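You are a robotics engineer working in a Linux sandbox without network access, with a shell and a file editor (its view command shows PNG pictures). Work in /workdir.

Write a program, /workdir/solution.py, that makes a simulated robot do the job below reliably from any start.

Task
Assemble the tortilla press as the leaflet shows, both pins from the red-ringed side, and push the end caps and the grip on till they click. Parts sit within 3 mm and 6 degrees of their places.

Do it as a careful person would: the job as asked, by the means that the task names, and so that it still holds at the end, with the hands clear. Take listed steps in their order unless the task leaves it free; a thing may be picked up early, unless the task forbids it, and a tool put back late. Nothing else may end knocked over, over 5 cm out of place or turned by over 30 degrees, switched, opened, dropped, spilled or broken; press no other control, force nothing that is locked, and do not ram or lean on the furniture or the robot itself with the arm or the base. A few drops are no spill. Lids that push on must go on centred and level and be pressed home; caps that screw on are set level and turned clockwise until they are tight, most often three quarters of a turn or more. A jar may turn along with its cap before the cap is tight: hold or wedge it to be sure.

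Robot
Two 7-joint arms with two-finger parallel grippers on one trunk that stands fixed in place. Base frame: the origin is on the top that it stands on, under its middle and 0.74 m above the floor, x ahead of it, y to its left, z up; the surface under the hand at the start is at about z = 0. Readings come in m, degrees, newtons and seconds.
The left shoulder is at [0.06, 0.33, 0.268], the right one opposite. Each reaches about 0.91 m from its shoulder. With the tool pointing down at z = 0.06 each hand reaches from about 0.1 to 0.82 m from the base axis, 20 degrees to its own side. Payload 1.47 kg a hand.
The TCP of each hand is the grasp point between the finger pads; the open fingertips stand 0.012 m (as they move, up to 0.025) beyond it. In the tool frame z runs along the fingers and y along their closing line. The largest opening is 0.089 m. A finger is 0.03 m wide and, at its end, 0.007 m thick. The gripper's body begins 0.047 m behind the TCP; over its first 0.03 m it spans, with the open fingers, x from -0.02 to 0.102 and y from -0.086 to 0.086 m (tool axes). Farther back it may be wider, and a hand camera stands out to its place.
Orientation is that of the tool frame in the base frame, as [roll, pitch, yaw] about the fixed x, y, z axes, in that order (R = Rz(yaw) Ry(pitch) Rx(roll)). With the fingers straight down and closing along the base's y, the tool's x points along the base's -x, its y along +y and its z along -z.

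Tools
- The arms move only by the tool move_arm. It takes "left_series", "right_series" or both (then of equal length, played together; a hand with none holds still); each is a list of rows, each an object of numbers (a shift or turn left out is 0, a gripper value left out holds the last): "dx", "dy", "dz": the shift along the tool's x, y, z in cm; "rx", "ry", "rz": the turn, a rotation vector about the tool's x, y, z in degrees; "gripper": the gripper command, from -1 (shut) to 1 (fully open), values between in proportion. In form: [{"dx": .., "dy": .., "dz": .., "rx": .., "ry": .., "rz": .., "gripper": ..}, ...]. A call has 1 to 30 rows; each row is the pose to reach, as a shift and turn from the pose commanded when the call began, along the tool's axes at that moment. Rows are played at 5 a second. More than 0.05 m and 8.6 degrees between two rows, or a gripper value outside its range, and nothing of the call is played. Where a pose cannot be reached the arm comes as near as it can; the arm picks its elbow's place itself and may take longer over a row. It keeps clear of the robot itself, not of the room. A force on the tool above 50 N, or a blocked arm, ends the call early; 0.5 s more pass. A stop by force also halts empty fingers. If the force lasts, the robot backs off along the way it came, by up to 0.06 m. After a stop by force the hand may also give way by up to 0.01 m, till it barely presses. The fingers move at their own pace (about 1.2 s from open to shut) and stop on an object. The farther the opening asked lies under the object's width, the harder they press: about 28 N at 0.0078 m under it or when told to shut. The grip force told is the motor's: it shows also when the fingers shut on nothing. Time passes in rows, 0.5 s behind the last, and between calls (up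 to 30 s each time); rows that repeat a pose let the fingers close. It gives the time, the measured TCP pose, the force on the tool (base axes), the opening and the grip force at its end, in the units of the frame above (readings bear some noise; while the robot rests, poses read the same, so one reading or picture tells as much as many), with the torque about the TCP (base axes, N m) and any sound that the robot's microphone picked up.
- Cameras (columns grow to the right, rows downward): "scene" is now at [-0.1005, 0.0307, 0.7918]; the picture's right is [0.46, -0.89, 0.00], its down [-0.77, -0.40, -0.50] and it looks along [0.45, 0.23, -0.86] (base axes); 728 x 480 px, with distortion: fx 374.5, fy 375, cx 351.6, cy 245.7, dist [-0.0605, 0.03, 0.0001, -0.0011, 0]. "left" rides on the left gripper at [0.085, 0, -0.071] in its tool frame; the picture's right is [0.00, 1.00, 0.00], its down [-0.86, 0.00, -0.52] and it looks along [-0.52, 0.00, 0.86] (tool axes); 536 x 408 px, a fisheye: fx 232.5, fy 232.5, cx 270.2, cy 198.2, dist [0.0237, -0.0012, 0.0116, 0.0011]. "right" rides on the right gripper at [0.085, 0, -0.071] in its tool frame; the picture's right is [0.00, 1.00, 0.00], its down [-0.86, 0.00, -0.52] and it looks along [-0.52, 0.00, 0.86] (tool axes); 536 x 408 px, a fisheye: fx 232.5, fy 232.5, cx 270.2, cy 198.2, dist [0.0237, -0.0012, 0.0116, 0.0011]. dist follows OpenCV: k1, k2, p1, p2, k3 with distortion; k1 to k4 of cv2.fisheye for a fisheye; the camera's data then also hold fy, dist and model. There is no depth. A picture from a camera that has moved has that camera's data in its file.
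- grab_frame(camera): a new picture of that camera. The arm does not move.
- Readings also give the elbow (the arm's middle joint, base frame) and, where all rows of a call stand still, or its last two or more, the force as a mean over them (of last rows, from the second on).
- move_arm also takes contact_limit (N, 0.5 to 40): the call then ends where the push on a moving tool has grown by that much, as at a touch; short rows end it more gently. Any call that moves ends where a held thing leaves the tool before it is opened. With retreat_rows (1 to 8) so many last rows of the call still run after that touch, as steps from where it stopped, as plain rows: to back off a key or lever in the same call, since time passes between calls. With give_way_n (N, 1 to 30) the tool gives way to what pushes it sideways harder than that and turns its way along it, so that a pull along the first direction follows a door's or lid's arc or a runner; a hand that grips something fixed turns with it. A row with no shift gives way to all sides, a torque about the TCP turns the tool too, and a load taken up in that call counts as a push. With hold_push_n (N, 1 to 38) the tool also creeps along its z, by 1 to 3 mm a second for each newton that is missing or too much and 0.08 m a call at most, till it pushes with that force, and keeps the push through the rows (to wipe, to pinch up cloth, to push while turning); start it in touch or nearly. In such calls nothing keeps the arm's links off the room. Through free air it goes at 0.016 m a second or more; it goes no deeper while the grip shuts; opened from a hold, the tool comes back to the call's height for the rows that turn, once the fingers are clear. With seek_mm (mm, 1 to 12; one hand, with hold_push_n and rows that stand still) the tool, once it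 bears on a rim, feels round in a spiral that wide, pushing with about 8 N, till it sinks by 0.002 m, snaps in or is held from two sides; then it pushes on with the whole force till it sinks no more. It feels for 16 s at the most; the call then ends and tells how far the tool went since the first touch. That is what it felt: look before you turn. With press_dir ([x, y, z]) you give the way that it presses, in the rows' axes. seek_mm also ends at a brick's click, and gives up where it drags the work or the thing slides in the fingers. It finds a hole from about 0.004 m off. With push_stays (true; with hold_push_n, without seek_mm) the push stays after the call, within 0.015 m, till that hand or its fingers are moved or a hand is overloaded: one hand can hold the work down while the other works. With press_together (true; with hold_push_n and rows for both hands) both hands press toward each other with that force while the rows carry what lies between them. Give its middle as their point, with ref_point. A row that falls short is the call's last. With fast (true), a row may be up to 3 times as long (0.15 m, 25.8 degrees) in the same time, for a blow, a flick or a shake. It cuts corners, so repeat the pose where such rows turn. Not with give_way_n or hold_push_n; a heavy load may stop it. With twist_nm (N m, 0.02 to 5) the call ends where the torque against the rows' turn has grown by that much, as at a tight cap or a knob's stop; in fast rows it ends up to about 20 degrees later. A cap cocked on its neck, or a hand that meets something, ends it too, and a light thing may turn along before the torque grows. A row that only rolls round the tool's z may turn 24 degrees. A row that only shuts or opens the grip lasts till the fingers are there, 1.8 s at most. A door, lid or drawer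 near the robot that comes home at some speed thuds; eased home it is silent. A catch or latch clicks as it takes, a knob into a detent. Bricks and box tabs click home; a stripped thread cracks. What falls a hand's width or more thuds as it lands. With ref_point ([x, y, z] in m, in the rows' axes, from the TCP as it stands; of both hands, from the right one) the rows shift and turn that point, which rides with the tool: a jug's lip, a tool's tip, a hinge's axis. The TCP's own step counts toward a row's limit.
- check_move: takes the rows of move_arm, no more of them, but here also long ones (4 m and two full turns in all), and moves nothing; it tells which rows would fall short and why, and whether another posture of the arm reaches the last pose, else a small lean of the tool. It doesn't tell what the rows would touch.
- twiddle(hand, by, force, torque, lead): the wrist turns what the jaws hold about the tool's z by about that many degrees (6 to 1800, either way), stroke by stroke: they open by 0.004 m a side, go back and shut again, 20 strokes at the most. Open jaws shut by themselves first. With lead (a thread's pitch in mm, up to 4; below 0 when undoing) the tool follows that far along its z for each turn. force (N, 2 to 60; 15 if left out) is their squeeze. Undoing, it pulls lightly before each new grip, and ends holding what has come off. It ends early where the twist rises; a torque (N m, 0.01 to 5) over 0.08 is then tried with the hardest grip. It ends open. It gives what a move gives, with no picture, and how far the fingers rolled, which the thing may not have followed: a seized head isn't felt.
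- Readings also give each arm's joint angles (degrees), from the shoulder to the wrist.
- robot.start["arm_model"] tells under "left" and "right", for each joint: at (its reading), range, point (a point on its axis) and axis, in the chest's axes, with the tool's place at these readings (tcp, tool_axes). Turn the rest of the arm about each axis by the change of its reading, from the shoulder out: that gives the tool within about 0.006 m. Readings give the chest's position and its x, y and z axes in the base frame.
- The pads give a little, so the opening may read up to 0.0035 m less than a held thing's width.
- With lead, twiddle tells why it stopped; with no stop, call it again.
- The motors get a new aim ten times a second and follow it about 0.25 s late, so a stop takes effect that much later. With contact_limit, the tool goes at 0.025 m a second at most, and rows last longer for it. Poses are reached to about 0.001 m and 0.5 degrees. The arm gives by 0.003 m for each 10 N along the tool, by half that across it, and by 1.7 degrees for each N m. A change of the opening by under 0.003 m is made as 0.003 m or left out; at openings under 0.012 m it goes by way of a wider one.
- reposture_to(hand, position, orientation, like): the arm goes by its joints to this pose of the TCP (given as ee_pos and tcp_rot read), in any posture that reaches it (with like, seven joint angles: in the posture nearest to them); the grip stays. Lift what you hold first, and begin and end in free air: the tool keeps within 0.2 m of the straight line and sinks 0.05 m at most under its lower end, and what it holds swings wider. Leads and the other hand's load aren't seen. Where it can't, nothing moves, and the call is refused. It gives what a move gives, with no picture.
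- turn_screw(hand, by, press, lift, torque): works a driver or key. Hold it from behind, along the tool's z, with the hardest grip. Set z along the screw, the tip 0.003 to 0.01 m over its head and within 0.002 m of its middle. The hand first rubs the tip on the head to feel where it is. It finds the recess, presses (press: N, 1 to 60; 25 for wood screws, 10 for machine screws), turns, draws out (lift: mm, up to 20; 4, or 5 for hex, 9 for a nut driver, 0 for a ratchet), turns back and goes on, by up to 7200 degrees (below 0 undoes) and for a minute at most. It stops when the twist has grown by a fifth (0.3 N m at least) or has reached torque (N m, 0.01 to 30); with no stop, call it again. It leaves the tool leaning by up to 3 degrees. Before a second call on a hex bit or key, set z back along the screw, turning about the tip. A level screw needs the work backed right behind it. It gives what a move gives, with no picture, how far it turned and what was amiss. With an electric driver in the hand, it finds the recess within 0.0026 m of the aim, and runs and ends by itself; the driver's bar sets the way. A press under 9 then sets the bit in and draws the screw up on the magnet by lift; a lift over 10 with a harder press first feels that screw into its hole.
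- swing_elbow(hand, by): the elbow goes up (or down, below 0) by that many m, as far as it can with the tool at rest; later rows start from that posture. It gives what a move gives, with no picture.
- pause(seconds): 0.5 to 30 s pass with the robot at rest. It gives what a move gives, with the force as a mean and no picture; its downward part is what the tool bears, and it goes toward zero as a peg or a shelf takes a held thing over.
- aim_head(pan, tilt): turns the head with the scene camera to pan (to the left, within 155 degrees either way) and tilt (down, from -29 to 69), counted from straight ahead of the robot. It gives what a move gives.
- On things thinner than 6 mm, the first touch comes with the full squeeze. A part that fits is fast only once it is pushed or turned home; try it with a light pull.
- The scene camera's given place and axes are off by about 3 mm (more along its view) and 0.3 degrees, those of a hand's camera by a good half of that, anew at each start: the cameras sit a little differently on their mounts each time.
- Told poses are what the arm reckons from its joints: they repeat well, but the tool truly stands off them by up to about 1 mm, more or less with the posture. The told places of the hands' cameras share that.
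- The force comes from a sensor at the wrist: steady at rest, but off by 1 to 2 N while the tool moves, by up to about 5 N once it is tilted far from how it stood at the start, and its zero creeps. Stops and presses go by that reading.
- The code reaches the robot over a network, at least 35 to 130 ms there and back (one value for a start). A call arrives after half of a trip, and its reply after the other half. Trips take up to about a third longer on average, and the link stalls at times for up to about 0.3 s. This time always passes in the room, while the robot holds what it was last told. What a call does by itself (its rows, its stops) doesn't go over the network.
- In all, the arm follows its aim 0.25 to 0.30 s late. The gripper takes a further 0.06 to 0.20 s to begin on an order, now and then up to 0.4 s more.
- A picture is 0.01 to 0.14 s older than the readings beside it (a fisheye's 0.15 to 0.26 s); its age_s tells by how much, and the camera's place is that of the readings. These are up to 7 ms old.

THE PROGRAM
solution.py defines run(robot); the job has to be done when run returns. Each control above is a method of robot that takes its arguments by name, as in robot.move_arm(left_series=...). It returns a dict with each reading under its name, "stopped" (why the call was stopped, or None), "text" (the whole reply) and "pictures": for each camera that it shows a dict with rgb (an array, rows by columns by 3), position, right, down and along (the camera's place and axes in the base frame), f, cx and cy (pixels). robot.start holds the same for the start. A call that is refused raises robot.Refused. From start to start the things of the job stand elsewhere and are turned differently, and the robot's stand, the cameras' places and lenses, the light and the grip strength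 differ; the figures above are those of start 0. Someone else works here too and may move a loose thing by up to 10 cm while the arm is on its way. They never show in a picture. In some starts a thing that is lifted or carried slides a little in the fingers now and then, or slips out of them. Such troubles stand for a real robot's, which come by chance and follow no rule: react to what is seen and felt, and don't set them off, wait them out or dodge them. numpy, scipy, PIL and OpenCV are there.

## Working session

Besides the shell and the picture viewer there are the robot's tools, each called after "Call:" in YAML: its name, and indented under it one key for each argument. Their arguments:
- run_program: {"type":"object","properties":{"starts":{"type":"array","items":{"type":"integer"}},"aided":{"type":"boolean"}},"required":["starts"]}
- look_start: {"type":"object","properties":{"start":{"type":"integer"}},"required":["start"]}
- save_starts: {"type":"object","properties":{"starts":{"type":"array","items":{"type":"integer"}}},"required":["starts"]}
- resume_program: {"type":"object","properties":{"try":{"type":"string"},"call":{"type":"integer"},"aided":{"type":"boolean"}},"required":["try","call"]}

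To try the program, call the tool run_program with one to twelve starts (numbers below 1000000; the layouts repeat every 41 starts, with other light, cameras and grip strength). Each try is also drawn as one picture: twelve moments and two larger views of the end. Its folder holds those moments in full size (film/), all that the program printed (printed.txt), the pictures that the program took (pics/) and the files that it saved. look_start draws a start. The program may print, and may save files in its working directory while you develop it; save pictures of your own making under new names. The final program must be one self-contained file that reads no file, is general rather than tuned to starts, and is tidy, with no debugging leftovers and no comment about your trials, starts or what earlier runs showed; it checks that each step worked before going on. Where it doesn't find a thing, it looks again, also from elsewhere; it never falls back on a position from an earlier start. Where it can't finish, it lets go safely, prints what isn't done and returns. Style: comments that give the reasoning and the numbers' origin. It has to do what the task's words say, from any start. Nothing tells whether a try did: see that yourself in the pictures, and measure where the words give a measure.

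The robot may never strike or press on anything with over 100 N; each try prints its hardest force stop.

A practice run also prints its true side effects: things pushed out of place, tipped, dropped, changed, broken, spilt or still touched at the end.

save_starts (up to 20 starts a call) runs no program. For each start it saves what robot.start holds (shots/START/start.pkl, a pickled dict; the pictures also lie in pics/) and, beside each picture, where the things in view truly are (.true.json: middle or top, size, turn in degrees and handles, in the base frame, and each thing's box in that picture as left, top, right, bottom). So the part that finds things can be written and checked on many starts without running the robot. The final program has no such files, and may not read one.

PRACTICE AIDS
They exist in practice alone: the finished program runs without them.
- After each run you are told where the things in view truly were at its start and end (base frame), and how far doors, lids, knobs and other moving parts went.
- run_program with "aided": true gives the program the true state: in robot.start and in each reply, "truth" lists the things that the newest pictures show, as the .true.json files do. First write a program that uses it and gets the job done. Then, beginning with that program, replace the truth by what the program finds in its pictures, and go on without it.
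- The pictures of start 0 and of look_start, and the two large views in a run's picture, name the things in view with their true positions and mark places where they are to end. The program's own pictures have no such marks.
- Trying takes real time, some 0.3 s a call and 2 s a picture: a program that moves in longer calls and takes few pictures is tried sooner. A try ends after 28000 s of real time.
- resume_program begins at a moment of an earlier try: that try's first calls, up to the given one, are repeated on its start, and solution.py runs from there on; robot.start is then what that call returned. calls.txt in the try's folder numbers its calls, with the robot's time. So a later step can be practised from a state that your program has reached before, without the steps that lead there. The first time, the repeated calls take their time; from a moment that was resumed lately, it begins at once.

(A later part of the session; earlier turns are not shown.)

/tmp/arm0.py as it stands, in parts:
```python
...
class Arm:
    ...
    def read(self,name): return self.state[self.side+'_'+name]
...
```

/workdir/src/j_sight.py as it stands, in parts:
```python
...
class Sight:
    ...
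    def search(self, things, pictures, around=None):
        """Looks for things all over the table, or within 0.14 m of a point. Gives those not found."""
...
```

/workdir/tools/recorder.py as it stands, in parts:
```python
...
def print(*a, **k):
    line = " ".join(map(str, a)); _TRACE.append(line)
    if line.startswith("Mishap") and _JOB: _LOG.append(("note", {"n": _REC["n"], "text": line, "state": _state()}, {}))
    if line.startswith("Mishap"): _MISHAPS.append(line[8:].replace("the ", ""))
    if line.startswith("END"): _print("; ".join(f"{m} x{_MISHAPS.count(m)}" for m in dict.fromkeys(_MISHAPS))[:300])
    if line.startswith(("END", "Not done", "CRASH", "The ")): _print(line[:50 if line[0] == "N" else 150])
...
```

View /tmp/show.png

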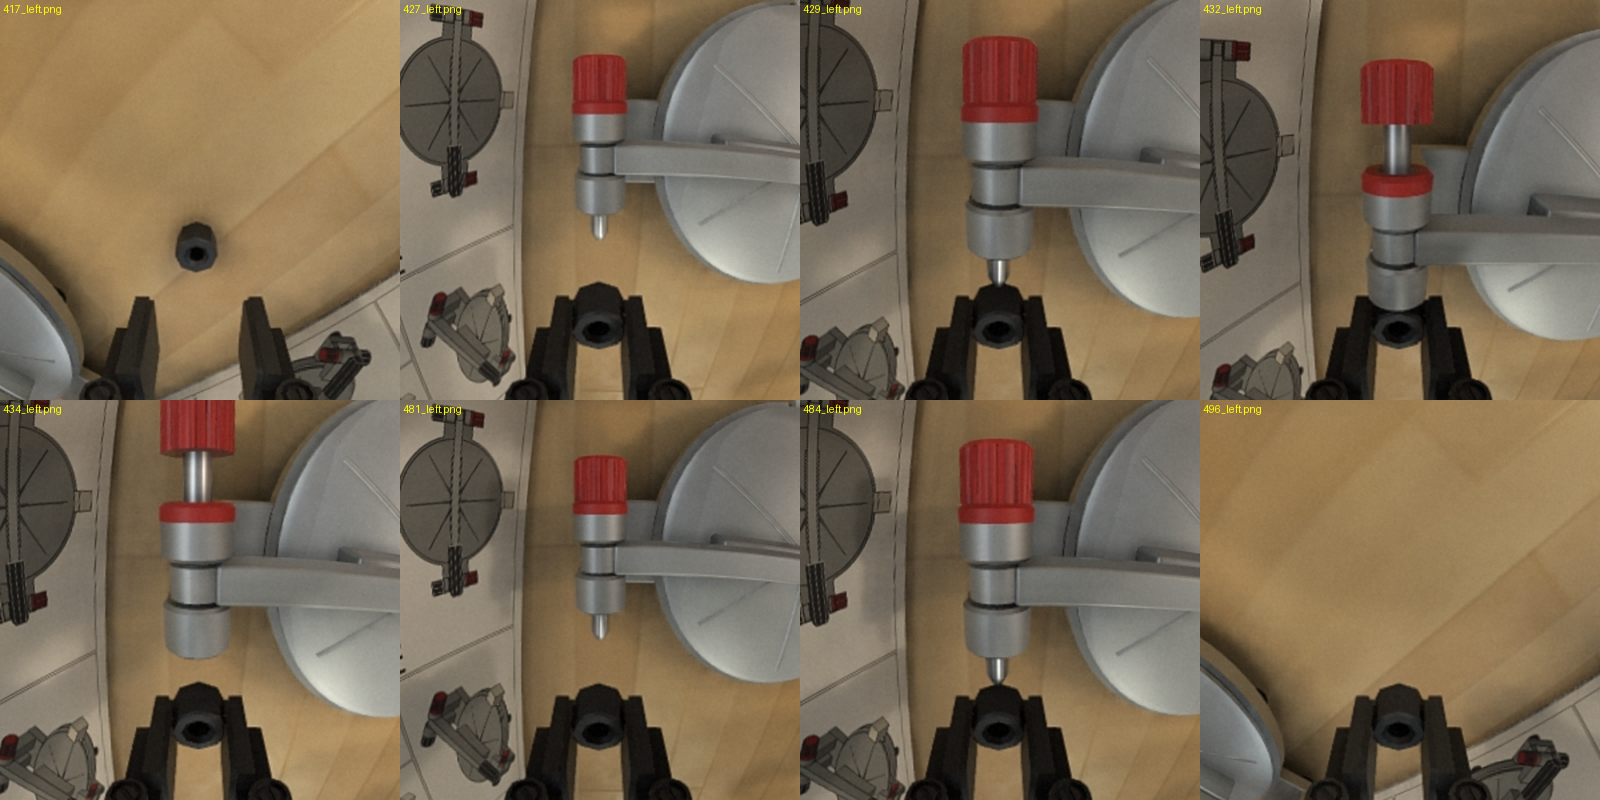

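```bash
cd /workdir && cat src/j_sight.py | sed -n 95,373p
```

```text
        else:
            screens = [(LEAFLET, room.leaflet.pose)]
            wanted &= room.distance(points, room.parts + [room.base, room.rest]) > 0.03
            wanted &= apply(inv(room.leaflet.pose), points)[..., 1] < 0
        for _ in range(8 if sought else 5):
            # A cap needs some 6 pixels across to be noticed.
            wanted &= Plan(pictures, table.frame, table.half, 0.01, screens).density < 0.08
            if not ndimage.binary_erosion(wanted, np.ones((1, 1) if sought else (3, 3))).any():
                break
            unseen = ndimage.gaussian_filter(wanted.astype(float), 5) * wanted
            near = wanted & (np.linalg.norm(points - points.reshape(-1, 3)[unseen.argmax()], axis=-1) < 0.15)
            pictures = pictures + list(filter(None, [self.view(points[near][::3], UP, 0.2)]))
            wanted &= ~near
        return pictures

    def survey(self):
        room = self.room
        pictures = [self.look(side) for side in self.arms] + self.look_round()
        room.table = Table(pictures)
        room.leaflet.put(find_leaflet(pictures, room.table).pose)
        room.table.face(room.leaflet.pose)
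        missing = self.search([room.base] + room.parts, self.fill_in(pictures))
        for thing in missing:
            self.find(thing)
        self.place_rest()

    def place_rest(self):
        """The rest, wood on wood, hardly shows. It stands under the shafts of the two pins, 59 mm apart."""
        a, b = (part for part in self.room.parts if part.kind is PINS)
        if a.carrier is b.carrier is None and abs(np.linalg.norm(a.middle - b.middle) - 0.059) < 0.01:
            yaw = heading(a.middle - b.middle) + 90
            yaw += 180 * (abs(wrap(yaw - yaw_of(a.pose + b.pose))) > 90)
            self.room.rest.put(flat(*(a.middle + b.middle)[:2] / 2, yaw) @ pose(-PINS.middle))

    def screens(self, but):
        return [(t.shape, t.pose) for t in self.room.things if t not in but and t is not self.room.rest]

    def search(self, things, pictures, around=None):
        """Looks for things all over the table, or within 0.14 m of a point. Gives those not found."""
        room, missing = self.room, list(things)
        frame, half = room.table.frame, room.table.half + 0.05
        if around is not None:
            frame, half = shift(*around[:2]), (0.3, 0.3)
        # The large things go first, to be masked out for the small ones. The three discs look alike
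        # from afar, so each disc goes to the thing whose edges it fits best.
        for kinds in ((BASES, PLATES, LINERS), (LEVERS,), (GRIPS,), (PINS,), (CAPS,)):
            offers, unknown = [], missing + [t for t in room.parts if t.carrier in missing]
            for kind in kinds:
                if any(thing.kind is kind for thing in missing):
                    plan = Plan(pictures, frame @ shift(z=kind.level), half, screens=self.screens(unknown))
                    allowed = np.minimum(room.table.inside(plan.points),
                                         LEAFLET.distance(apply(inv(room.leaflet.pose), plan.points), 0.05)) > 0.02
                    if around is not None:
                        allowed &= np.linalg.norm((plan.points - around)[..., :2], axis=-1) < 0.14
                    offers += self.offers(kind, plan, allowed, pictures, self.screens(unknown))
            taken = []
            for _, kind, T in sorted(offers, key=lambda offer: -offer[0]):
                thing = next((t for t in missing if t.kind is kind), None)
                if thing and all(np.linalg.norm(apply(T, kind.middle) - t.middle) > 0.6 * t.kind.size for t in taken):
                    thing.put(T)
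                    thing.inspected = kind in (LINERS, PLATES)
                    missing.remove(thing)
                    taken.append(thing)
        return missing

    def stances(self, kind, spot):
        """One view hardly tells a pin's height. It is on the rest, unless that is known to stand elsewhere."""
        rest = self.room.rest
        if kind is PINS and (rest.offset is None or np.linalg.norm(
                np.abs(apply(inv(rest.pose), spot))[:2] - (0.008, 0.029)) < 0.02):
            return [1]
        return range(len(kind.stances))

    def offers(self, kind, plan, allowed, pictures, screens):
        """Fits at the likeliest places. The footprint of a pin's head or a cap doesn't tell its direction. A pin's
        head fits either way round, so the amount of its matching edges decides, not their share."""
        def fitted(T):
            return Fit(kind.shape, T, [picture], (6, 6, 0, 0, 0, 10), 16 if riders else 8, screens,
                       level(T @ pose(kind.middle)), riders)

        merit = Fit.evidence if kind is PINS else lambda fit: fit.score
        riders = self.room.riders if kind is BASES else ()
        all_round = {PINS: range(0, 360, 8), CAPS: range(0, 360, 30)}.get(kind)
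        matches = plan.matches(kind.shape, kind.middle, kind.colour, allowed, 3, 360 if all_round else 6)
        for score, x, y, yaws in (match for match in matches if match[0] > 0.25):
            yaws = all_round or [*yaws[:3], yaws[0] + 180]
            if riders:
                # They blur the base's footprint, so its last pose and turns close to it are tried too.
                yaws += [yaw_of(self.room.base.pose) + turned for turned in range(-20, 21, 10)]
            poses = [kind.lying(x, y, yaw, stance) for stance in self.stances(kind, (x, y, 0)) for yaw in yaws]
            poses += [self.room.base.pose] if riders else []
            picture = max(pictures, key=lambda p: Edges(p, kind.shape, poses[0], 1, screens).weight.sum())
            fit = max(map(fitted, poses), key=merit)
            fit = max(fit, fitted(kind.turned(fit.pose, 180)), key=merit)
            if fit.score > FOUND[kind]:
                yield score * fit.score, kind, fit.pose

    def search_near(self, thing, picture):
        """Whether the picture shows the thing near its last place. A large part may have fallen onto the press,
        and the press may have been moved meanwhile."""
        room, last = self.room, thing.pose
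        beside_press = thing.kind in LARGE and np.linalg.norm((thing.middle - room.base.middle)[:2]) < 0.3
        found = not self.search([thing], [picture], thing.middle)
        if not beside_press or found and gap(thing.pose, room.settled(thing, thing.pose))[0] < 0.002:
            return found
        if not self.track_base(picture):
            with room.without(thing):
                self.search([room.base], [picture], room.base.middle)
        return self.search_on_press(thing, picture, last) or found

    def search_on_press(self, part, picture, last):
        """Tries the ways in which the part can lie on the press within 6 cm and 15 degrees of its last pose."""
        def fitted(x, y, yaw, spread, reach):
            T = self.room.settled(part, kind.lying(x, y, yaw))
            return Fit(kind.shape, T, [picture], spread, reach, self.screens([part]), level(T @ pose(kind.middle)))

        kind, offsets = part.kind, np.arange(-0.06, 0.07, 0.02)
        fits = sorted((fitted(*apply(last, kind.middle)[:2] + (x, y), yaw_of(last) + turned, (10, 10, 0, 0, 0, 8), 16)
                       for x in offsets for y in offsets for turned in (0, 15, -15)), key=Fit.evidence)
        best = max((fitted(*apply(fit.pose, kind.middle)[:2], yaw_of(fit.pose), (5, 5, 2, 2, 2, 4), 8)
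                    for fit in fits[-12:]), key=Fit.evidence)
        if best.score > KNOWN[kind]:
            raised = apply(best.pose, kind.middle)[2] - kind.stances[0][2, 3]
            part.put(best.pose, self.room.base if raised > 0.004 else None)
        return best.score > KNOWN[kind]

    def find(self, thing, picture=None):
        """Finds a thing that isn't where it was: nearby first, then anywhere, from all sides."""
        thing.inspected = False
        if thing.offset is not None:
            if picture and not self.search([thing], [picture], thing.middle):
                return
            picture = self.view(thing.middle + 0.06 * ring("z", (0, 0, 0), 0, 1, 8), UP, 0.2)
            if picture and self.search_near(thing, picture):
                return
        pictures = self.fill_in(self.look_round())
        if self.search([thing], pictures) and self.search([thing], self.fill_in(pictures, thing)):
            raise Mishap(f"the {thing.name} is nowhere to be seen")

    def track(self, thing, picture, tight, loose, pivot=None, guesses=(), sure=0, doubt=None):
        """Measures a thing again. It is taken to be within `tight` of its last pose, unless it fits clearly
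        better within `loose`: one view can't tell all freedoms apart. Guesses (pose, reach, the gain that they
        need) are tried while the score is poor or under `sure`, or if that pose was a rough one. Tells whether
        the thing is there, or None if too little of its place shows or the score lies in the range of `doubt`."""
        on_metal = thing.kind is PLATES and thing.carrier is self.room.base
        screens, known = self.screens([thing]), KNOWN[BASES if on_metal else thing.kind]
        pivot = level(thing.pose @ pose(thing.kind.middle)) if pivot is None else pivot
        # Looking far for edges, a faint one may be taken over by a strong neighbour.
        near, far = (Fit(thing.shape, thing.pose, [picture], tight, reach, screens, pivot) for reach in (2, 6))
        best = far if far.score > near.score + 0.03 else near
        if best.count < 12:
            return None
        for T, reach, gain in itertools.chain([(thing.pose, 16, 0.05)], guesses):
            fit = Fit(thing.shape, T, [picture], loose, reach, screens, pivot)
            if fit.score > best.score + gain and fit.count > 0.5 * best.count:
                best = fit
            if best.score > max(known + 0.15, sure) and thing.inspected:
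                break
        if doubt and doubt[0] < best.score < doubt[1]:
            return None
        if best.score > known:
            lying_lever = thing.kind is LEVERS and not isinstance(thing.carrier, Arm)
            thing.put(self.endwise(picture, best.pose, screens) if lying_lever else best.pose, thing.carrier)
        return bool(best.score > known)

    def endwise(self, picture, T, screens):
        """The lever's long edges fit anywhere along it, and the gleam on its eye can pass for the bar's end.
        So it is slid along with only the edges across it counting. To move it takes 2.5 more of their samples."""
        def evidence(slid):
            edges = Edges(picture, LEVER, slid, 2, screens)
            crosswise = edges.weight * (np.abs(LEVER.tangents[edges.index, 1]) < 0.7)
            return crosswise @ (np.minimum(edges.pull(slid, 0.9)[2], 1) - 0.3)

        shifts = np.arange(-24, 25) * 0.75 * MM
        found = np.array([evidence(T @ shift(0, by)) for by in shifts])
        return T @ shift(0, shifts[found.argmax()]) if found.max() > found[22:27].max() + 2.5 else T

    def track_lying(self, part, picture):
        """On the table a lever scores over 0.85; moved along itself, it still gets 0.6 by its long edges."""
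        slides = range(-120, 121, 15) if part.kind is LEVERS and part.carrier is None else ()
        guesses = ((part.pose @ shift(0, by * MM), 16, 0.05) for by in slides)
        return self.track(part, picture, (3, 3, 0, 0, 0, 4), (8, 8, 0, 0, 0, 10), guesses=guesses, sure=0.85)

    def track_base(self, picture):
        """Once the plate hides most of the base, what lies on it helps to find it again."""
        base = self.room.base

        def guesses():
            yield Fit(BASE, base.pose, [picture], (8, 8, 0, 0, 0, 4), 16, self.screens(self.room.press),
                      riders=self.room.riders).pose, 8, 0.05
            for x, y, yaw in itertools.product((0, -0.006, 0.006), (0, -0.006, 0.006), (0, -2.5, 2.5)):
                yield base.pose @ flat(x, y, yaw), 4, 0.05

        # A plate held over it shades the few edges that still show, and the shadow's border may pass for one.
        # A base that has moved scores under 0.2.
        shaded = any(arm.load and arm.load.kind is PLATES for arm in self.arms.values())
        found = self.track(base, picture, (1.5, 1.5, 0.3, 0, 0, 0.5), (8, 8, 0.3, 0, 0, 4), guesses=guesses(),
                           doubt=(0.3, 0.7) if shaded else None)
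        # It stands on the table; its measured height only takes up the camera's own error.
        base.put(flat(*base.pose[:2, 3], yaw_of(base.pose), np.clip(base.pose[2, 3], -0.8 * MM, 0.8 * MM)))
        return found

    def track_load(self, arm, picture):
        """The jaws centre a part and square it, but between them its weight may make it tip, and a heavy one
        sink. From above that hardly shows on a narrow part, so there it is only believed on strong evidence."""
        part = arm.load
        pads = level(arm.pose @ shift(z=fingertip(arm.opening) - 0.008))
        tips = [0] if part.kind is CAPS else (0, 7, -7, 14, -14, 22, -22, 32)
        guesses = ((pads @ shift(z=-sunk * MM) @ turn("y", tipped) @ inv(pads) @ part.pose, 8, 0.1)
                   for tipped in tips for sunk in ((0, 6, 12) if part.kind in LARGE else [0]))
        # Flat flanks lie truer in the pads than a picture can tell.
        askew = 0 if part.kind in (PLATES, LINERS) else 0.5
        sinking, tipping = {CAPS: (6, 1.5), LEVERS: (1.5, 1), PINS: (1.5, 6)}.get(part.kind, (6, 6))
        tight, loose = (0.4, 0.3, 0.7, 0, 0.5, askew), (1, 0.5, sinking, 0, tipping, 2 * askew)
        if part.kind is PINS:
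            # Its tip sinks by 1.3 mm a degree, and a good fit, which scores over 0.85, tells its slope to a degree.
            return self.track(part, picture.near, (1, 0.5, 1.5, 0, 4, 1), loose, pads, guesses, sure=0.85)
        return self.track(part, picture.near, tight, loose, pads, guesses)

    def hole(self, picture, T):
        """How much darker the middle of the end face at T is than its rim; None if it doesn't show."""
        inner, outer = (apply(T, np.vstack([ring("x", (0, 0, 0), 0, r, 12) for r in radii]) * MM)
                        for radii in ((1, 2.5), (7, 8)))
        if T[:3, 0] @ unit(picture.frame[:3, 3] - T[:3, 3]) < 0.35 or not picture.shows(picture.project(outer)).all():
            return None
        inner, outer = (np.median(picture.sample(picture.tones, picture.project(p))[:, 0]) for p in (inner, outer))
        return 1 - (inner + 3) / (outer + 3)

    def roundness(self, picture, T):
        """How much the tone varies across the lever where its spigot would be: on the flat bar it doesn't."""
        points = [[(x, y, 5.5) for x in range(-3, 4)] for y in range(-222, -181, 5)]
        tones = picture.sample(picture.tones, picture.project(apply(T, np.array(points) * MM)))
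        return np.median(np.linalg.norm(tones.std(1), axis=-1)) / (tones[..., 0].mean() + 20)

    def open_end(self, part, picture):
        """Caps and the grip are alike at both ends but for the hole, and a cap is about as long as it is thick.
        So each end is looked at in turn, till the hole shows: its middle is 0.4 to 0.8 darker than its rim."""
        def refit(T):
            return Fit(part.shape, T, [picture], (2, 2, 0, 0, 0, 4), 8, self.screens([part])).pose

        ends = [refit(part.kind.turned(part.pose, a)) for a in ((0, 180, 90, 270) if part.kind is CAPS else (0, 180))]
        darkness = [self.hole(picture, T) for T in ends]
        for k, T in enumerate(ends):
            if darkness[k] is None and max(d or 0 for d in darkness) < 0.45:
                picture = self.view(T[None, :3, 3], T[:3, 0], 0.07)
                if picture:
                    ends[k] = refit(T)
                    darkness[k] = self.hole(picture, ends[k])
        return ends[int(np.argmax([0.25 if d is None else d for d in darkness]))]

    def inspect(self, part):
        """A close look, which also tells which end is which."""
        height = 0.06 + 0.4 * np.ptp(part.shape.hull, axis=0).max()
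        for _ in range(3):
            picture = self.view(apply(part.pose, part.shape.hull), UP, height)
            before = part.middle
            if picture is None or not self.search_near(part, picture):
                self.find(part)
                picture = None
            elif np.linalg.norm(part.middle - before) < 0.03:
                break
        if picture and part.kind in (CAPS, GRIPS):
            part.put(self.open_end(part, picture))
        elif picture and part.kind is LEVERS and part.carrier is None:
            part.put(max((part.pose, LEVERS.turned(part.pose, 180)), key=lambda T: self.roundness(picture, T)))
        elif picture and part.kind is BASES:
            self.track_base(picture)
        elif part.kind is PINS:
            self.place_rest()
        part.inspected = True

    def review(self, spot):
        """Where a hand has met something, the things within its girth and a move's 10 cm are in doubt."""
        for thing in [self.room.base] + self.room.parts:
            if thing.carrier is None and thing.offset is not None:
                if thing.shape.distance(apply(inv(thing.pose), spot[None]), 0)[0] < 0.18:
                    thing.inspected = False
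                    if thing.kind is not BASES:
                        self.inspect(thing)
```

```bash
cd /workdir && cat runs/*/printed.txt runs/*/trace.txt 2>/dev/null | grep -o "[a-z]* slipped out\|cap didn't [a-z ]*\|cap isn't [a-z ]*" | sort | uniq -c | sort -rn; grep -l "cap didn't stay" runs/*/trace.txt runs/*/printed.txt | tr '\n' ' '; echo; grep -A22 "put_cap" runs/043_start321/trace.txt | cut -c1-170 | sed -n 1,30p; sed -n 70,140p tools/recorder.py
```

```text
     51 lever slipped out
     38 plate slipped out
     36 liner slipped out
      8 cap didn't go onto the pin
      6 cap didn't stay on the press
      2 cap didn't stay on press x
      1 cap didn't go onto pin x
      1  slipped out
runs/016_start0/trace.txt runs/019_start11/trace.txt runs/019_start17/trace.txt runs/016_start0/printed.txt runs/019_start11/printed.txt runs/019_start17/printed.txt runs/046_start399/printed.txt 
_track = Sight.track
def _track2(self, thing, picture, *a, **k):
    T = thing.pose; del _fits[:]; r = _track(self, thing, picture, *a, **k)
    _LOG.append(("track", {"name": thing.name, "n": _REC["n"], "before": T, "after": thing.pose, "frame": picture.frame, "held": isinstance(thing.carrier, Arm), "screens": [(t.name, t.pose) for t in self.room.things if t is not thing], "blind": np.packbits(picture.blind), "ok": r, "scores": [f.score for f in _fits], "hand": getattr(thing.carrier, "side", None) and thing.carrier.pose}, {}))
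    print(f"   #{_REC['n']} track {thing.name}{' held' if isinstance(thing.carrier, Arm) else ''} {r} {'/'.join('%.2f' % f.score for f in _fits)} n={_fits[-1].count:.0f} d={_show(inv(T) @ thing.pose)}")
    return r
Sight.track = _track2
def _searched(self, r, things, *a):
    print(f"   #{_REC['n']} search", "; ".join(t.name + (" MISSING" if t in r else _show(t.pose)) for t in things))
_trace(Sight, "search", _searched)
_trace(Sight, "hole", lambda self, r, *a: print("   hole", r) if r is not None else None)
_unwind = Arm.unwind
def _unwind2(self):
    j = self.reading("joint angles"); _unwind(self)
    if abs(j[2]) > 100 and not self.gripping: print(f"   #{_REC['n']} unwind", self.side, j, self.reading("joint angles"))
Arm.unwind = _unwind2
_holds = Seat.holds
def _holds2(self, part):
    r = _holds(self, part); print("   seated", part.name, r, _show(inv(self.pose) @ part.offset)); return r
Seat.holds = _holds2
_trace(Job, "lower", lambda self, r, *a: print("   lowered to %.1f" % (r * 1000)))
_trace(Job, "slide", lambda self, r, *a: print("   short by %.1f" % (r * 1000)))
_trace(Job, "true_up", lambda self, r, *a: print("   trued", a[0].name, "%.1f" % (1000 * apply(a[0].offset - a[1].pose, a[0].kind.middle)[0])))
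_pick = Job.pick
def _pick2(self, arm, part, G, *a):
    print(f"#{_REC['n']} t={_REC['t']} pick {part.name} {arm.side} lean {np.degrees(np.arccos(-G[2, 2])):.0f} at {_show(part.pose)}")
    return _pick(self, arm, part, G, *a)
Job.pick = _pick2
for _c, _ns in ((Job, "lay present click_cap make_reachable recover true_up roll_over"), (Sight, "find inspect review")):
    for _n in _ns.split():
        if hasattr(_c, _n): _trace(_c, _n)
_run = run


def run(robot):
    np.set_printoptions(precision=4, suppress=True, linewidth=200)
    t = _time.process_time()
    try:
        _run(_Recorder(robot))
    except Exception:
        print("CRASH", _tb.format_exc().splitlines()[-1]); print(_tb.format_exc())
    finally:
        print(f"END calls={_REC['n']} t={_REC['t']} cpu={_time.process_time() - t:.0f}")
        for _, _, r in _LOG:
            for d in (r.get("pictures") or {}).values():
                if not isinstance(d["rgb"], bytes): d["rgb"] = cv2.imencode(".png", np.ascontiguousarray(d["rgb"]))[1].tobytes()
        open("trace.txt", "w").write("\n".join(_TRACE) + "\n")
        with open("log.pkl", "wb") as f:
            _pickle.dump(_LOG, f)


if "_TEST" in globals(): _TEST()
```

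```bash
cd /workdir && sed -n 59,165p src/i_plan.py; sed -n 1,20p src/j_sight.py | grep -n "FOUND\|KNOWN"; grep -n "def view" -A34 src/j_sight.py; grep -n "def upright" -A6 src/*.py;  grep -n "def level" -A6 src/*.py; grep -n "def yaw_of" -A4 src/*.py
```

```text
class Planner:
    def __init__(self, room):
        self.room = room

    def picking(self, side, part, grasps, places):
        """The cost of gripping the part, per place where it might lie and per grasp."""
        poses = np.reshape(places, (-1, 1, 4, 4)) @ np.array(grasps)
        strain = self.room.strain(side, [poses, pose(HOVER) @ poses], part.kind.opening,
                                  [part, self.room.rest] + (self.room.press if part.carrier else [])).max(0)
        if part.carrier is self.room.base and part.kind is LEVERS:
            # Fallen onto the press, the lever may lie so close to the rib or an ear that no finger fits between.
            strain += self.room.strain(side, pose(0.006 * UP) @ poses, part.kind.opening, [part])
        return strain + leaning(grasps)

    def seating(self, side, seat):
        """The cost of bringing a part to its seat, per fitting grasp."""
        poses = seat.way(self.room.base.pose)[:, None] @ np.array(seat.kind.fitting)
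        cost = self.room.strain(side, poses, seat.kind.opening, self.room.press).max(0)
        if seat is GRIP_SEAT and np.isfinite(cost).any():
            cost += self.holding(side, poses[2]).min(1)
        return cost

    def working(self, side, tools, opening):
        """The cost of each of the tool poses at the press."""
        poses = self.room.base.pose @ np.array(tools)
        return self.room.strain(side, [poses, pose(HOVER) @ poses], opening, self.room.press).max(0) + leaning(tools)

    def holding(self, side, poses):
        """The cost of each hold for the other hand, per pose of this one."""
        other = OTHER[side]
        free = apart(Posture(side, poses, GRIPS.opening).balls(),
                     Posture(other, self.room.base.pose @ np.array(HOLDS), HOLD_OPENING).balls()) - 0.03
        return self.working(other, HOLDS, HOLD_OPENING) + np.where(free > 0, ramp(free, 0.04), np.inf)

    def direct(self, part, seat):
        """The ways to take the part straight to its seat, as (cost, side, grasp), the best first."""
        ways = []
        for side in SHOULDER:
            costs = self.picking(side, part, part.kind.fitting, part.pose)[0] + self.seating(side, seat)
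            ways += [(cost, side, G) for cost, G in zip(costs, part.kind.fitting) if np.isfinite(cost)]
        return sorted(ways, key=lambda way: way[0])

    def spots(self, part):
        """Free places on the table for the part, the nearest first."""
        table = self.room.table
        places = np.array([table.frame @ part.kind.lying(x, y, yaw)
                           for x in np.arange(-table.half[0], table.half[0], 0.05)
                           for y in np.arange(-table.half[1], table.half[1], 0.05) for yaw in range(0, 360, 45)])
        places = places[np.argsort(np.linalg.norm(places[:, :2, 3] - part.pose[:2, 3], axis=1))]
        for batch in np.array_split(places, 20):
            hulls = part.shape.hull @ batch[:, :3, :3].transpose(0, 2, 1) + batch[:, None, :3, 3]
            free = batch[self.room.distance(hulls, [part]).min(1) > 0.035]
            if len(free):
                yield free

    def resting_place(self, side, part):
        """Where to put the load down: where it came from, or else nearby."""
        G = [inv(part.offset)]
        if part.home is not None and self.picking(side, part, G, pose(0.004 * UP) @ part.home).min() < 4:
            return part.home
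        for places in self.spots(part):
            costs = self.picking(side, part, G, pose(0.006 * UP) @ places)[:, 0]
            if costs.min() < leaning(part.offset) + 0.5:
                return places[costs.argmin()]
        raise Mishap(f"there is no room to lay the {part.name} down")

    def lay_aside(self, part, seat, holds):
        """Where to lay the part with one of the holds (cost, side, grasp), so that it can go
        straight to its seat from there. Gives (cost, side, grasp, place), or None."""
        seating, best = {side: self.seating(side, seat) for side in SHOULDER}, (np.inf,)
        for rank, places in enumerate(self.spots(part)):
            if best[0] < 0.1 * rank + min(hold[0] for hold in holds) + min(map(min, seating.values())) + 0.2:
                break
            onward = np.min([(self.picking(side, part, part.kind.fitting, places) + seating[side]).min(1)
                             for side in SHOULDER], 0)
            places, onward = places[np.isfinite(onward)], onward[np.isfinite(onward)]
            for cost, side, G in holds if len(places) else ():
                costs = cost + 0.1 * rank + onward + self.picking(side, part, [G], places)[:, 0]
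                if costs.min() < best[0]:
                    best = costs.min(), side, G, places[costs.argmin()]
        return best if np.isfinite(best[0]) else None

    def handover(self, side, part):
        """A free spot over which the other hand can take the lever by its other flanks, both hands leaning
        by 45 degrees. Gives the two tool poses and the lever's pose as the other hand has it."""
        G, other, opening = inv(part.offset), OTHER[side], part.kind.opening
        # The fingers are 30 mm wide; they keep 25 or 35 mm apart on the bar.
        y = apply(G, 0.02 * UP)[1] / MM
        takes = [H for by in (55, 65) for H in grasps((0, y - by if y > -100 else y + by, 0), [90, -90], [0], 5, 12)]
        best = (np.inf,)
        for places in self.spots(part):
            for roll, H, height in itertools.product((45, -45), takes, (0.1, 0.16)):
                held, taken = (pose(height * UP) @ places @ turn("y", angle) for angle in (-roll, roll))
                costs = self.room.strain(side, held @ G, opening) + self.room.strain(
                    other, [taken @ H, taken @ H @ shift(z=-0.05)], opening).max(0)
                for k in np.argsort(costs)[:3]:
                    giving, taking = held[k] @ G, taken[k] @ H
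                    if costs[k] < best[0] and apart(Posture(side, giving, opening).balls(),
                                                    Posture(other, taking, opening).balls()) > 0.01:
                        best = costs[k], giving, taking, taken[k]
            if best[0] < 0.5:
                break
        if not np.isfinite(best[0]):
            raise Mishap("the hands can't meet to turn the lever")
        return best[1:]

    def holds(self, part):
9:FOUND = {BASES: 0.45, PLATES: 0.6, LINERS: 0.75, LEVERS: 0.6, GRIPS: 0.75, PINS: 0.6, CAPS: 0.75}
10:KNOWN = {BASES: 0.45, PLATES: 0.6, LINERS: 0.7, LEVERS: 0.4, GRIPS: 0.7, PINS: 0.6, CAPS: 0.78}
53:    def view(self, points, normal, height):
54-        """Takes a hand that holds nothing large to where it sees the most of a face at these points, and looks."""
55-        options, aim = [], points.mean(0) * (1, 1, 0) + height * UP
56-        offsets = np.linspace(-1, 1, 5) * (0.08 + height)
57-        # The hands stay ahead of the robot's feet; between these and the camera's pole it is too tight.
58-        aim[0] = max(aim[0], 0.1)
59-        poses = np.array([upright(aim + (x, y, 0), yaw) for x in offsets for y in offsets for yaw in range(0, 360, 30)
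60-                          if aim[0] + x >= 0.1])
61-        for side, arm in self.arms.items():
62-            if arm.gripping and (arm.load is None or arm.load.kind in (LINERS, PLATES)):
63-                continue
64-            lens, posture, gain = copy.copy(self.finger_views[side][0]), Posture(side, poses), []
65-            lens.cover(hand_outline(OPEN))
66-            for T in poses:
67-                lens.frame = T @ CAMERA
68-                shown = lens.shows(lens.project(points), border=40) & ~POLE.hides(lens.frame[:3, 3], points)
69-                gain.append(np.mean(np.sqrt(lens.density(points, normal)) * shown))
70-            cost = (self.room.strain(side, poses, OPEN) + np.abs(posture.roll - arm.posture.roll[0]) / 400
71-                    + np.linalg.norm(poses[:, :3, 3] - arm.pose[:3, 3], axis=1) - 25 * (height + 0.07) * np.array(gain))
72-            if arm.other.gripping:
73-                cost += 2
74-                cost[apart(posture.balls(), arm.other.posture.balls())[:, 0] < 0.04] = np.inf
75-            options += [(c, side, T) for c, T, g in zip(cost, poses, gain) if np.isfinite(c) and g > 0]
76-        for _ in range(4):
77-            if not options:
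78-                break
79-            _, side, T = min(options, key=lambda option: option[0])
80-            with contextlib.suppress(Mishap):
81-                self.arms[side].go(T, None if self.arms[side].gripping else OPEN)
82-                return self.look(side)
83-            options = [option for option in options if option[1] != side or gap(option[2], T)[0] > 0.02]
84-        return None
85-
86-    def fill_in(self, pictures, sought=None):
87-        """Adds the hands' views of those stretches of the table that the pictures miss or show too small:
src/f_body.py:33:def upright(p, yaw, lean=0.0):
src/f_body.py-34-    """A tool pose with the fingers down and the camera towards yaw; leaning lowers the camera."""
src/f_body.py-35-    return pose(p) @ turn("z", yaw) @ turn("y", lean) @ turn("x", 180)
src/f_body.py-36-
src/f_body.py-37-
src/f_body.py-38-def hand_balls(opening):
src/f_body.py-39-    """Balls (x, y, z, radius) that fill the hand, in the tool frame. The fingers' come first."""
src/a_geom.py:94:def level(T):
src/a_geom.py-95-    """The level frame at T whose y is nearest to T's."""
src/a_geom.py-96-    return flat(*T[:2, 3], heading(T[:3, 1]) - 90, T[2, 3])
src/a_geom.py-97-
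src/a_geom.py-98-
src/a_geom.py-99-def gap(A, B):
src/a_geom.py-100-    """Distance (m) and angle (degrees) between two poses."""
src/a_geom.py:90:def yaw_of(T):
src/a_geom.py-91-    return heading(T[:3, 0])
src/a_geom.py-92-
src/a_geom.py-93-
src/a_geom.py-94-def level(T):
```

```bash
cd /workdir && python3 - <<'E'
import glob,re,numpy as np
vals=[]
for f in sorted(glob.glob('runs/0[234]*/trace.txt')):
    L=open(f).read().splitlines(); seated=0
    for i,l in enumerate(L):
        m=re.search(r'seated pin \w+ \((\S+)',l)
        if m: seated=float(m[1])
        if 'short by' in l and i+1<len(L) and 'track pin' in L[i+1] and 'held' not in L[i+1]:
            back=' '.join(L[max(0,i-8):i])
            if 'track cap held' in back:
                s=float(l.split()[-1]); d=float(re.search(r'd=\((\S+)',L[i+1])[1])
                nxt=next((x for x in L[i+2:i+12] if 'track cap' in x),'')
                vals.append((s+d+seated,s,f.split('/')[1],nxt.strip()[:90]))
v=np.array([x[0] for x in vals]); print(len(v),np.percentile(v,[0,1,5,25,50,75,95,99,100]).round(1))
for x in sorted(vals,reverse=True)[:14]: print('%.1f short %.1f'%x[:2],*x[2:])
E
grep -B14 -A8 "short by" runs/043_start321/trace.txt | grep -A16 "present" | sed -n 19,40p | cut -c1-150
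```

```text
431 [ 0.   1.5  2.   2.6  3.1  4.3  9.3 10.7 11.6]
11.6 short 2.2 021_start40 #306 track cap held True 1.00/1.00 n=24 d=(-0.1 0.0 -0.1 | 0.0 0.0 0.0)
11.5 short 2.2 021_start30 #152 track cap held True 1.00/1.00 n=27 d=(-0.0 0.0 -0.0 | -0.0 -0.0 -0.0)
11.0 short 1.5 021_start40 #157 track cap held True 0.99/1.00 n=24 d=(-0.1 0.0 -0.1 | 0.0 0.0 -0.0)
10.9 short 2.0 020_start19 #140 track cap held True 1.00/1.00 n=24 d=(-0.1 -0.0 -0.1 | 0.0 0.0 -0.0)
10.8 short 1.9 027_start72 #188 track cap held True 0.99/0.99/0.99 n=25 d=(-0.1 -0.0 -0.1 | 0.0 0.0 -0.0)
10.6 short 2.1 021_start34 #222 track cap held True 1.00/1.00 n=25 d=(-0.2 0.0 0.5 | -0.0 -0.0 -0.0)
10.4 short 1.9 035_start240 #191 track cap held True 0.98/0.98/1.00 n=23 d=(-0.1 0.0 -0.1 | -0.0 0.1 0.0)
10.4 short 1.6 021_start30 #115 track cap held True 1.00/1.00 n=27 d=(-0.0 0.0 0.0 | -0.0 -0.0 -0.0)
10.3 short 1.8 029_start88 #256 track cap held True 0.95/0.95/0.99 n=23 d=(-0.5 0.0 1.1 | -0.0 -0.1 0.0)
10.1 short 1.1 035_start244 #262 track cap held True 0.99/0.99/1.00 n=24 d=(-0.1 0.0 -0.0 | -0.0 0.0 0.0)
10.0 short 0.6 027_start68 #269 track cap held True 1.00/1.00/1.00 n=25 d=(-0.1 -0.0 0.0 | 0.0 0.0 -0.0)
9.9 short 1.4 025_start53 #120 track cap held True 1.00/1.00/1.00 n=24 d=(0.0 -0.0 -0.0 | 0.0 -0.0 -0.0)
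9.8 short 0.9 029_start86 #141 track cap held True 1.00/1.00/1.00 n=25 d=(-0.1 -0.0 0.2 | 0.0 -0.0 -0.0)
9.8 short 0.8 035_start249 #175 track cap held True 1.00/1.00/1.00 n=24 d=(-0.0 -0.0 -0.1 | 0.0 0.0 -0.0)
   #140 track cap held True 0.98/0.98/1.00 n=23 d=(-0.2 -0.0 0.0 | 0.0 0.0 0.0)
   #140 track base True 0.86/0.86/0.86 n=206 d=(0.4 -0.1 0.1 | 0.0 0.0 0.1)
   #141 t=238.7 r lim=5 F=[0.4, -0.2, 0.0] w=0.0208 
   #142 track cap held True 0.99/0.99/0.99 n=20 d=(-0.1 -0.0 -0.1 | -0.0 0.0 -0.0)
   #142 track base True 0.87/0.86/0.86 n=157 d=(-0.6 0.1 0.2 | 0.0 0.0 0.1)
   #143 t=240.3 r lim=5 F=[0.6, -0.5, -0.2] w=0.0208 
   #144 t=242.4 r lim=5 F=[0.6, 0.0, -0.1] w=0.0208 
   short by 0.6
   #145 track pin True 0.65/0.65/1.00 n=49 d=(2.9 -0.1 -0.1 | 0.0 0.0 -0.5)
   #148 track base True 0.88/0.87/0.88 n=239 d=(0.2 0.1 0.0 | 0.0 0.0 -0.2)
   #148 track cap True 1.00/1.00/1.00 n=26 d=(0.2 0.1 0.0 | 0.0 0.0 -0.0)
   seated cap True (0.2 0.1 0.0 | 0.0 0.0 -0.0)
#148 t=245.3 click_cap pin cap
   #151 track base True 0.87/0.90/0.89 n=122 d=(-0.9 0.7 -0.1 | 0.0 0.0 0.1)
   #151 track pin True 0.85/0.85/0.85 n=44 d=(0.2 0.6 -0.2 | 0.0 0.0 -0.0)
   #151 track cap True 1.00/1.00/1.00 n=30 d=(-0.0 0.3 -0.1 | 0.0 0.0 0.0)
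--
#183 t=303.0 present right
   #188 track pin held True 0.97/0.97/0.97 n=59 d=(0.1 0.0 0.1 | -0.0 0.4 0.2)
   #188 track base True 0.84/0.84/0.84 n=159 d=(-0.9 -1.4 0.0 | 0.0 0.0 -0.1)
   #189 t=312.5 r lim=5 F=[0.7, -0.1, -0.3] w=0.0192 
   #190 track pin held True 0.94/0.94/0.94 n=59 d=(0.0 -0.0 -0.0 | -0.0 -0.1 0.0)
```

```bash
cd /workdir && cat > tools/capstat.py <<'E'
import glob,re,sys,numpy as np,collections
seqs=[]
for f in sorted(g for p in sys.argv[1:] for g in glob.glob(f'/workdir/runs/{p}*/trace.txt')):
    L=open(f).read().splitlines(); seated=0; cur=[]
    for i,l in enumerate(L):
        m=re.search(r'seated pin \w+ \((\S+)',l)
        if m: seated=float(m[1])
        if 'short by' in l and i+1<len(L) and 'track pin' in L[i+1] and 'held' not in L[i+1] and 'track cap held' in ' '.join(L[max(0,i-8):i]):
            s=float(l.split()[-1]); d=float(re.search(r'd=\((\S+)',L[i+1])[1])
            cur.append((round(s+d+seated,1),s,re.search(r' ([lr]) lim=5 F=(\[.*\])',L[i-1]) and re.search(r' ([lr]) lim=5 F=(\[.*\])',L[i-1])[2]))
        if 'click_cap' in l and cur: seqs.append((f.split('/')[3],cur)); cur=[]
if __name__=='__main__':
    v=np.array([c[0][0] for _,c in seqs]); print(len(v),'first tries'); print(dict(zip(np.arange(0,12,.5).tolist(),np.histogram(v,np.arange(0,12.5,.5))[0].tolist())))
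    for n,c in seqs:
        if len(c)>1 or c[0][0]>4.9: print(n,[x[0] for x in c],c[0][1:],end=' | ')
E
python3 tools/capstat.py 02[5-9] 03 04
```

```text
298 first tries
{0.0: 0, 0.5: 0, 1.0: 3, 1.5: 10, 2.0: 51, 2.5: 82, 3.0: 60, 3.5: 28, 4.0: 17, 4.5: 9, 5.0: 6, 5.5: 4, 6.0: 6, 6.5: 6, 7.0: 0, 7.5: 1, 8.0: 2, 8.5: 1, 9.0: 2, 9.5: 6, 10.0: 3, 10.5: 1, 11.0: 0, 11.5: 0}
025_start53 [9.9, 2.5] (1.4, '[0.4, 3.3, -0.7]') | 025_start54 [5.5] (0.8, '[0.3, 2.1, 0.7]') | 025_start57 [6.5, 3.7] (2.9, '[0.7, -3.8, -1.1]') | 027_start52 [9.7, 2.7] (1.1, '[-0.7, 3.5, 2.1]') | 027_start66 [6.0, 2.2] (0.4, '[-0.8, 1.0, -0.1]') | 027_start68 [6.5, 8.8, 10.0, 3.3] (1.6, '[0.0, 0.5, 0.3]') | 027_start72 [10.8, 3.2] (1.9, '[-2.1, 4.7, -1.1]') | 028_start76 [5.5] (0.2, '[0.4, 0.8, 0.4]') | 028_start78 [6.2, 3.3] (1.4, '[0.0, 1.3, 0.1]') | 028_start80 [6.8, 1.5] (0.2, '[-1.2, 1.9, 0.3]') | 029_start64 [5.3] (2.5, '[-0.1, 1.1, 0.3]') | 029_start86 [9.8, 3.1] (0.9, '[-2.0, 3.0, 2.4]') | 029_start88 [10.3, 2.7] (1.8, '[1.3, 4.3, -0.9]') | 031_start100 [9.0, 1.7] (0.5, '[-1.2, 3.3, 0.3]') | 031_start91 [5.9] (1.5, '[1.1, 3.1, 0.2]') | 031_start92 [6.0, 2.8] (0.8, '[-2.5, 3.3, 1.4]') | 031_start95 [6.5, 3.4] (0.7, '[0.1, 0.3, 0.1]') | 032_start108 [6.4, 2.4] (0.6, '[-0.1, 0.0, 0.3]') | 033_start103 [9.0, 2.2] (0.6, '[-0.6, 1.1, -0.3]') | 033_start144 [6.3, 3.9] (1.6, '[-1.0, 0.9, 0.3]') | 034_start115 [5.3] (0.8, '[-0.6, 0.8, 0.2]') | 034_start185 [7.8, 5.9] (1.4, '[-0.1, 1.1, 0.2]') | 034_start191 [8.4, 3.5] (0.5, '[0.5, 0.7, 0.2]') | 034_start194 [9.8, 2.5] (0.2, '[-0.6, 1.0, 0.1]') | 035_start192 [6.5, 3.1] (0.2, '[-0.4, 1.6, -0.6]') | 035_start240 [10.4, 2.2] (1.9, '[0.6, 2.5, 0.4]') | 035_start242 [9.6, 3.1] (1.0, '[-0.3, 0.2, 0.4]') | 035_start243 [5.1] (2.3, '[0.1, 3.7, 0.4]') | 035_start244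 [10.1, 3.2] (1.1, '[-0.9, 2.9, 1.2]') | 035_start249 [9.8, 2.4] (0.8, '[0.4, 0.2, 0.4]') | 035_start249 [5.0] (-0.1, '[0.7, 0.3, 0.5]') | 036_start257 [8.9, 3.2] (0.6, '[1.3, 1.9, 1.1]') | 037_start264 [5.0] (0.1, '[1.2, 1.2, 0.2]') | 037_start264 [5.6] (0.3, '[1.1, 1.8, -0.1]') | 037_start265 [5.1] (0.5, '[0.6, 0.0, -0.5]') | 042_start310 [6.5, 3.4] (1.5, '[-1.3, 2.5, 0.2]') | 042_start311 [6.4, 3.4] (1.1, '[0.6, 1.6, -0.2]') | 042_start315 [8.4, 2.1] (-0.1, '[-1.2, 0.4, 0.3]') | 
```

```bash
cd /workdir && ls tools; sed -n 165,174p src/i_plan.py; grep -n "def lathe" -A14 src/b_solids.py; grep -n "def matches" -A24 src/e_search.py; python3 - <<'E'
import glob,re,numpy as np
best=[];
for f in sorted(glob.glob('/workdir/runs/0[34]*/trace.txt')):
    cur=None
    for l in open(f):
        if ' inspect cap' in l: cur=[]
        elif cur is not None and l.startswith('   hole'): cur.append(float(l.split()[1]))
        elif cur is not None and l.startswith('#') and ' find ' not in l:
            best.append(max(cur) if cur else -1); cur=None
print(len(best),np.round(sorted(best)[:12],2))
E
```

```text
build.py
cam.py
caps.py
capstat.py
dev.py
elb.py
elbow.py
endcheck.py
errs.py
grips.py
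held.py
held2.py
joints.py
layouts.py
leaf.py
levers.py
levers2.py
log.py
meas.py
mont.py
moves.py
near.py
offline.py
pins.py
pins2.py
pins3.py
pins4.py
pins5.py
pins6.py
plates.py
plates2.py
plotlay.py
rebase.py
recorder.py
refit.py
rep.py
replay.py
routes.py
score.py
sheet.py
show.py
slips.py
t3.py
tab.py
tab2.py
tab3.py
tab4.py
tab5.py
test_drop.py
test_lever.py
test_roll.py
trail.py
truth.py
wall.py
why.py
zoomsheet.py
    def holds(self, part):
        """All the ways to lift the part, as (cost, side, grasp), the best first."""
        grasps = part.kind.grasps + (part.kind.spare if part.carrier else [])
        ways = [(cost, side, G) for side in SHOULDER
                for cost, G in zip(self.picking(side, part, grasps, part.pose)[0], grasps)]
        return sorted((way for way in ways if np.isfinite(way[0])), key=lambda way: way[0])

    def remaining(self, place, pickings, limit):
        """The cost of the steps to come with the press at that place, or 4 mm off it: it shifts a little as it
        is worked on. Infinite if that is over the limit."""
48:def lathe(axis, centre, profile, tone, sides=24, creases=True):
49-    """A solid of revolution; profile lists (place along the axis, radius)."""
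50-    return Solid([ring(axis, centre, s, r, sides) for s, r in profile], tone, creases)
51-
52-
53-def mark(points, normal, closed=False):
54-    """Edges along points (mm) on a face with that normal: a recess, a hole's mouth."""
55-    points, normal = np.asarray(points, float) * MM, unit(normal)
56-    return [(a, b, normal, normal, True) for a, b in zip(points if closed else points[:-1], np.roll(points, -1, 0))]
57-
58-
59-class Shape:
60-    def __init__(self, solids, marks=(), spacing=1.5):
61-        self.solids = solids
62-        rows = []
37:    def matches(self, shape, middle, channel, allowed, count, step):
38-        """The likeliest places of a shape's middle: where its colour fills its footprint and not the fringe
39-        around it. Gives (score, x, y, yaws), with the better yaws first."""
40-        size = int(np.linalg.norm(shape.corners - middle, axis=1).max() / self.cell) + 6
41-        yaws, scores = np.arange(0, 360, step), []
42-        for yaw in yaws:
43-            inside = self.footprint(shape, turn("z", yaw) @ pose(-middle), size, "red" if channel == RED else None)
44-            fringe = cv2.dilate(inside, np.ones((9, 9), np.uint8)) - cv2.dilate(inside, np.ones((3, 3), np.uint8))
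45-            kernel = (inside / inside.sum() - fringe / fringe.sum()).astype(np.float32)
46-            scores.append(cv2.filter2D(self.colours[..., channel], -1, kernel, borderType=cv2.BORDER_CONSTANT))
47-        scores = np.array(scores)
48-        best, found = np.where(allowed, scores.max(0), -1), []
49-        for _ in range(count):
50-            row, column = np.unravel_index(best.argmax(), best.shape)
51-            by_yaw = scores[:, row, column]
52-            peaks = np.flatnonzero((by_yaw >= np.roll(by_yaw, 1)) & (by_yaw >= np.roll(by_yaw, -1)))
53-            found.append((float(best[row, column]), *self.points[row, column, :2],
54-                          yaws[peaks[np.argsort(-by_yaw[peaks])]] + yaw_of(self.frame)))
55-            apart = max(0.02, 0.5 * (shape.high - shape.low)[:2].min())
56-            best[np.linalg.norm(self.points - self.points[row, column], axis=-1) < apart] = -1
57-        return found
58-
59-
60-class Table:
61-    """The top, 1.3 m by 0.85 m. The floor may be brownish too, so it is found by the step in colour
115 [0.03 0.32 0.42 0.44 0.46 0.5  0.53 0.54 0.56 0.57 0.57 0.58]
```

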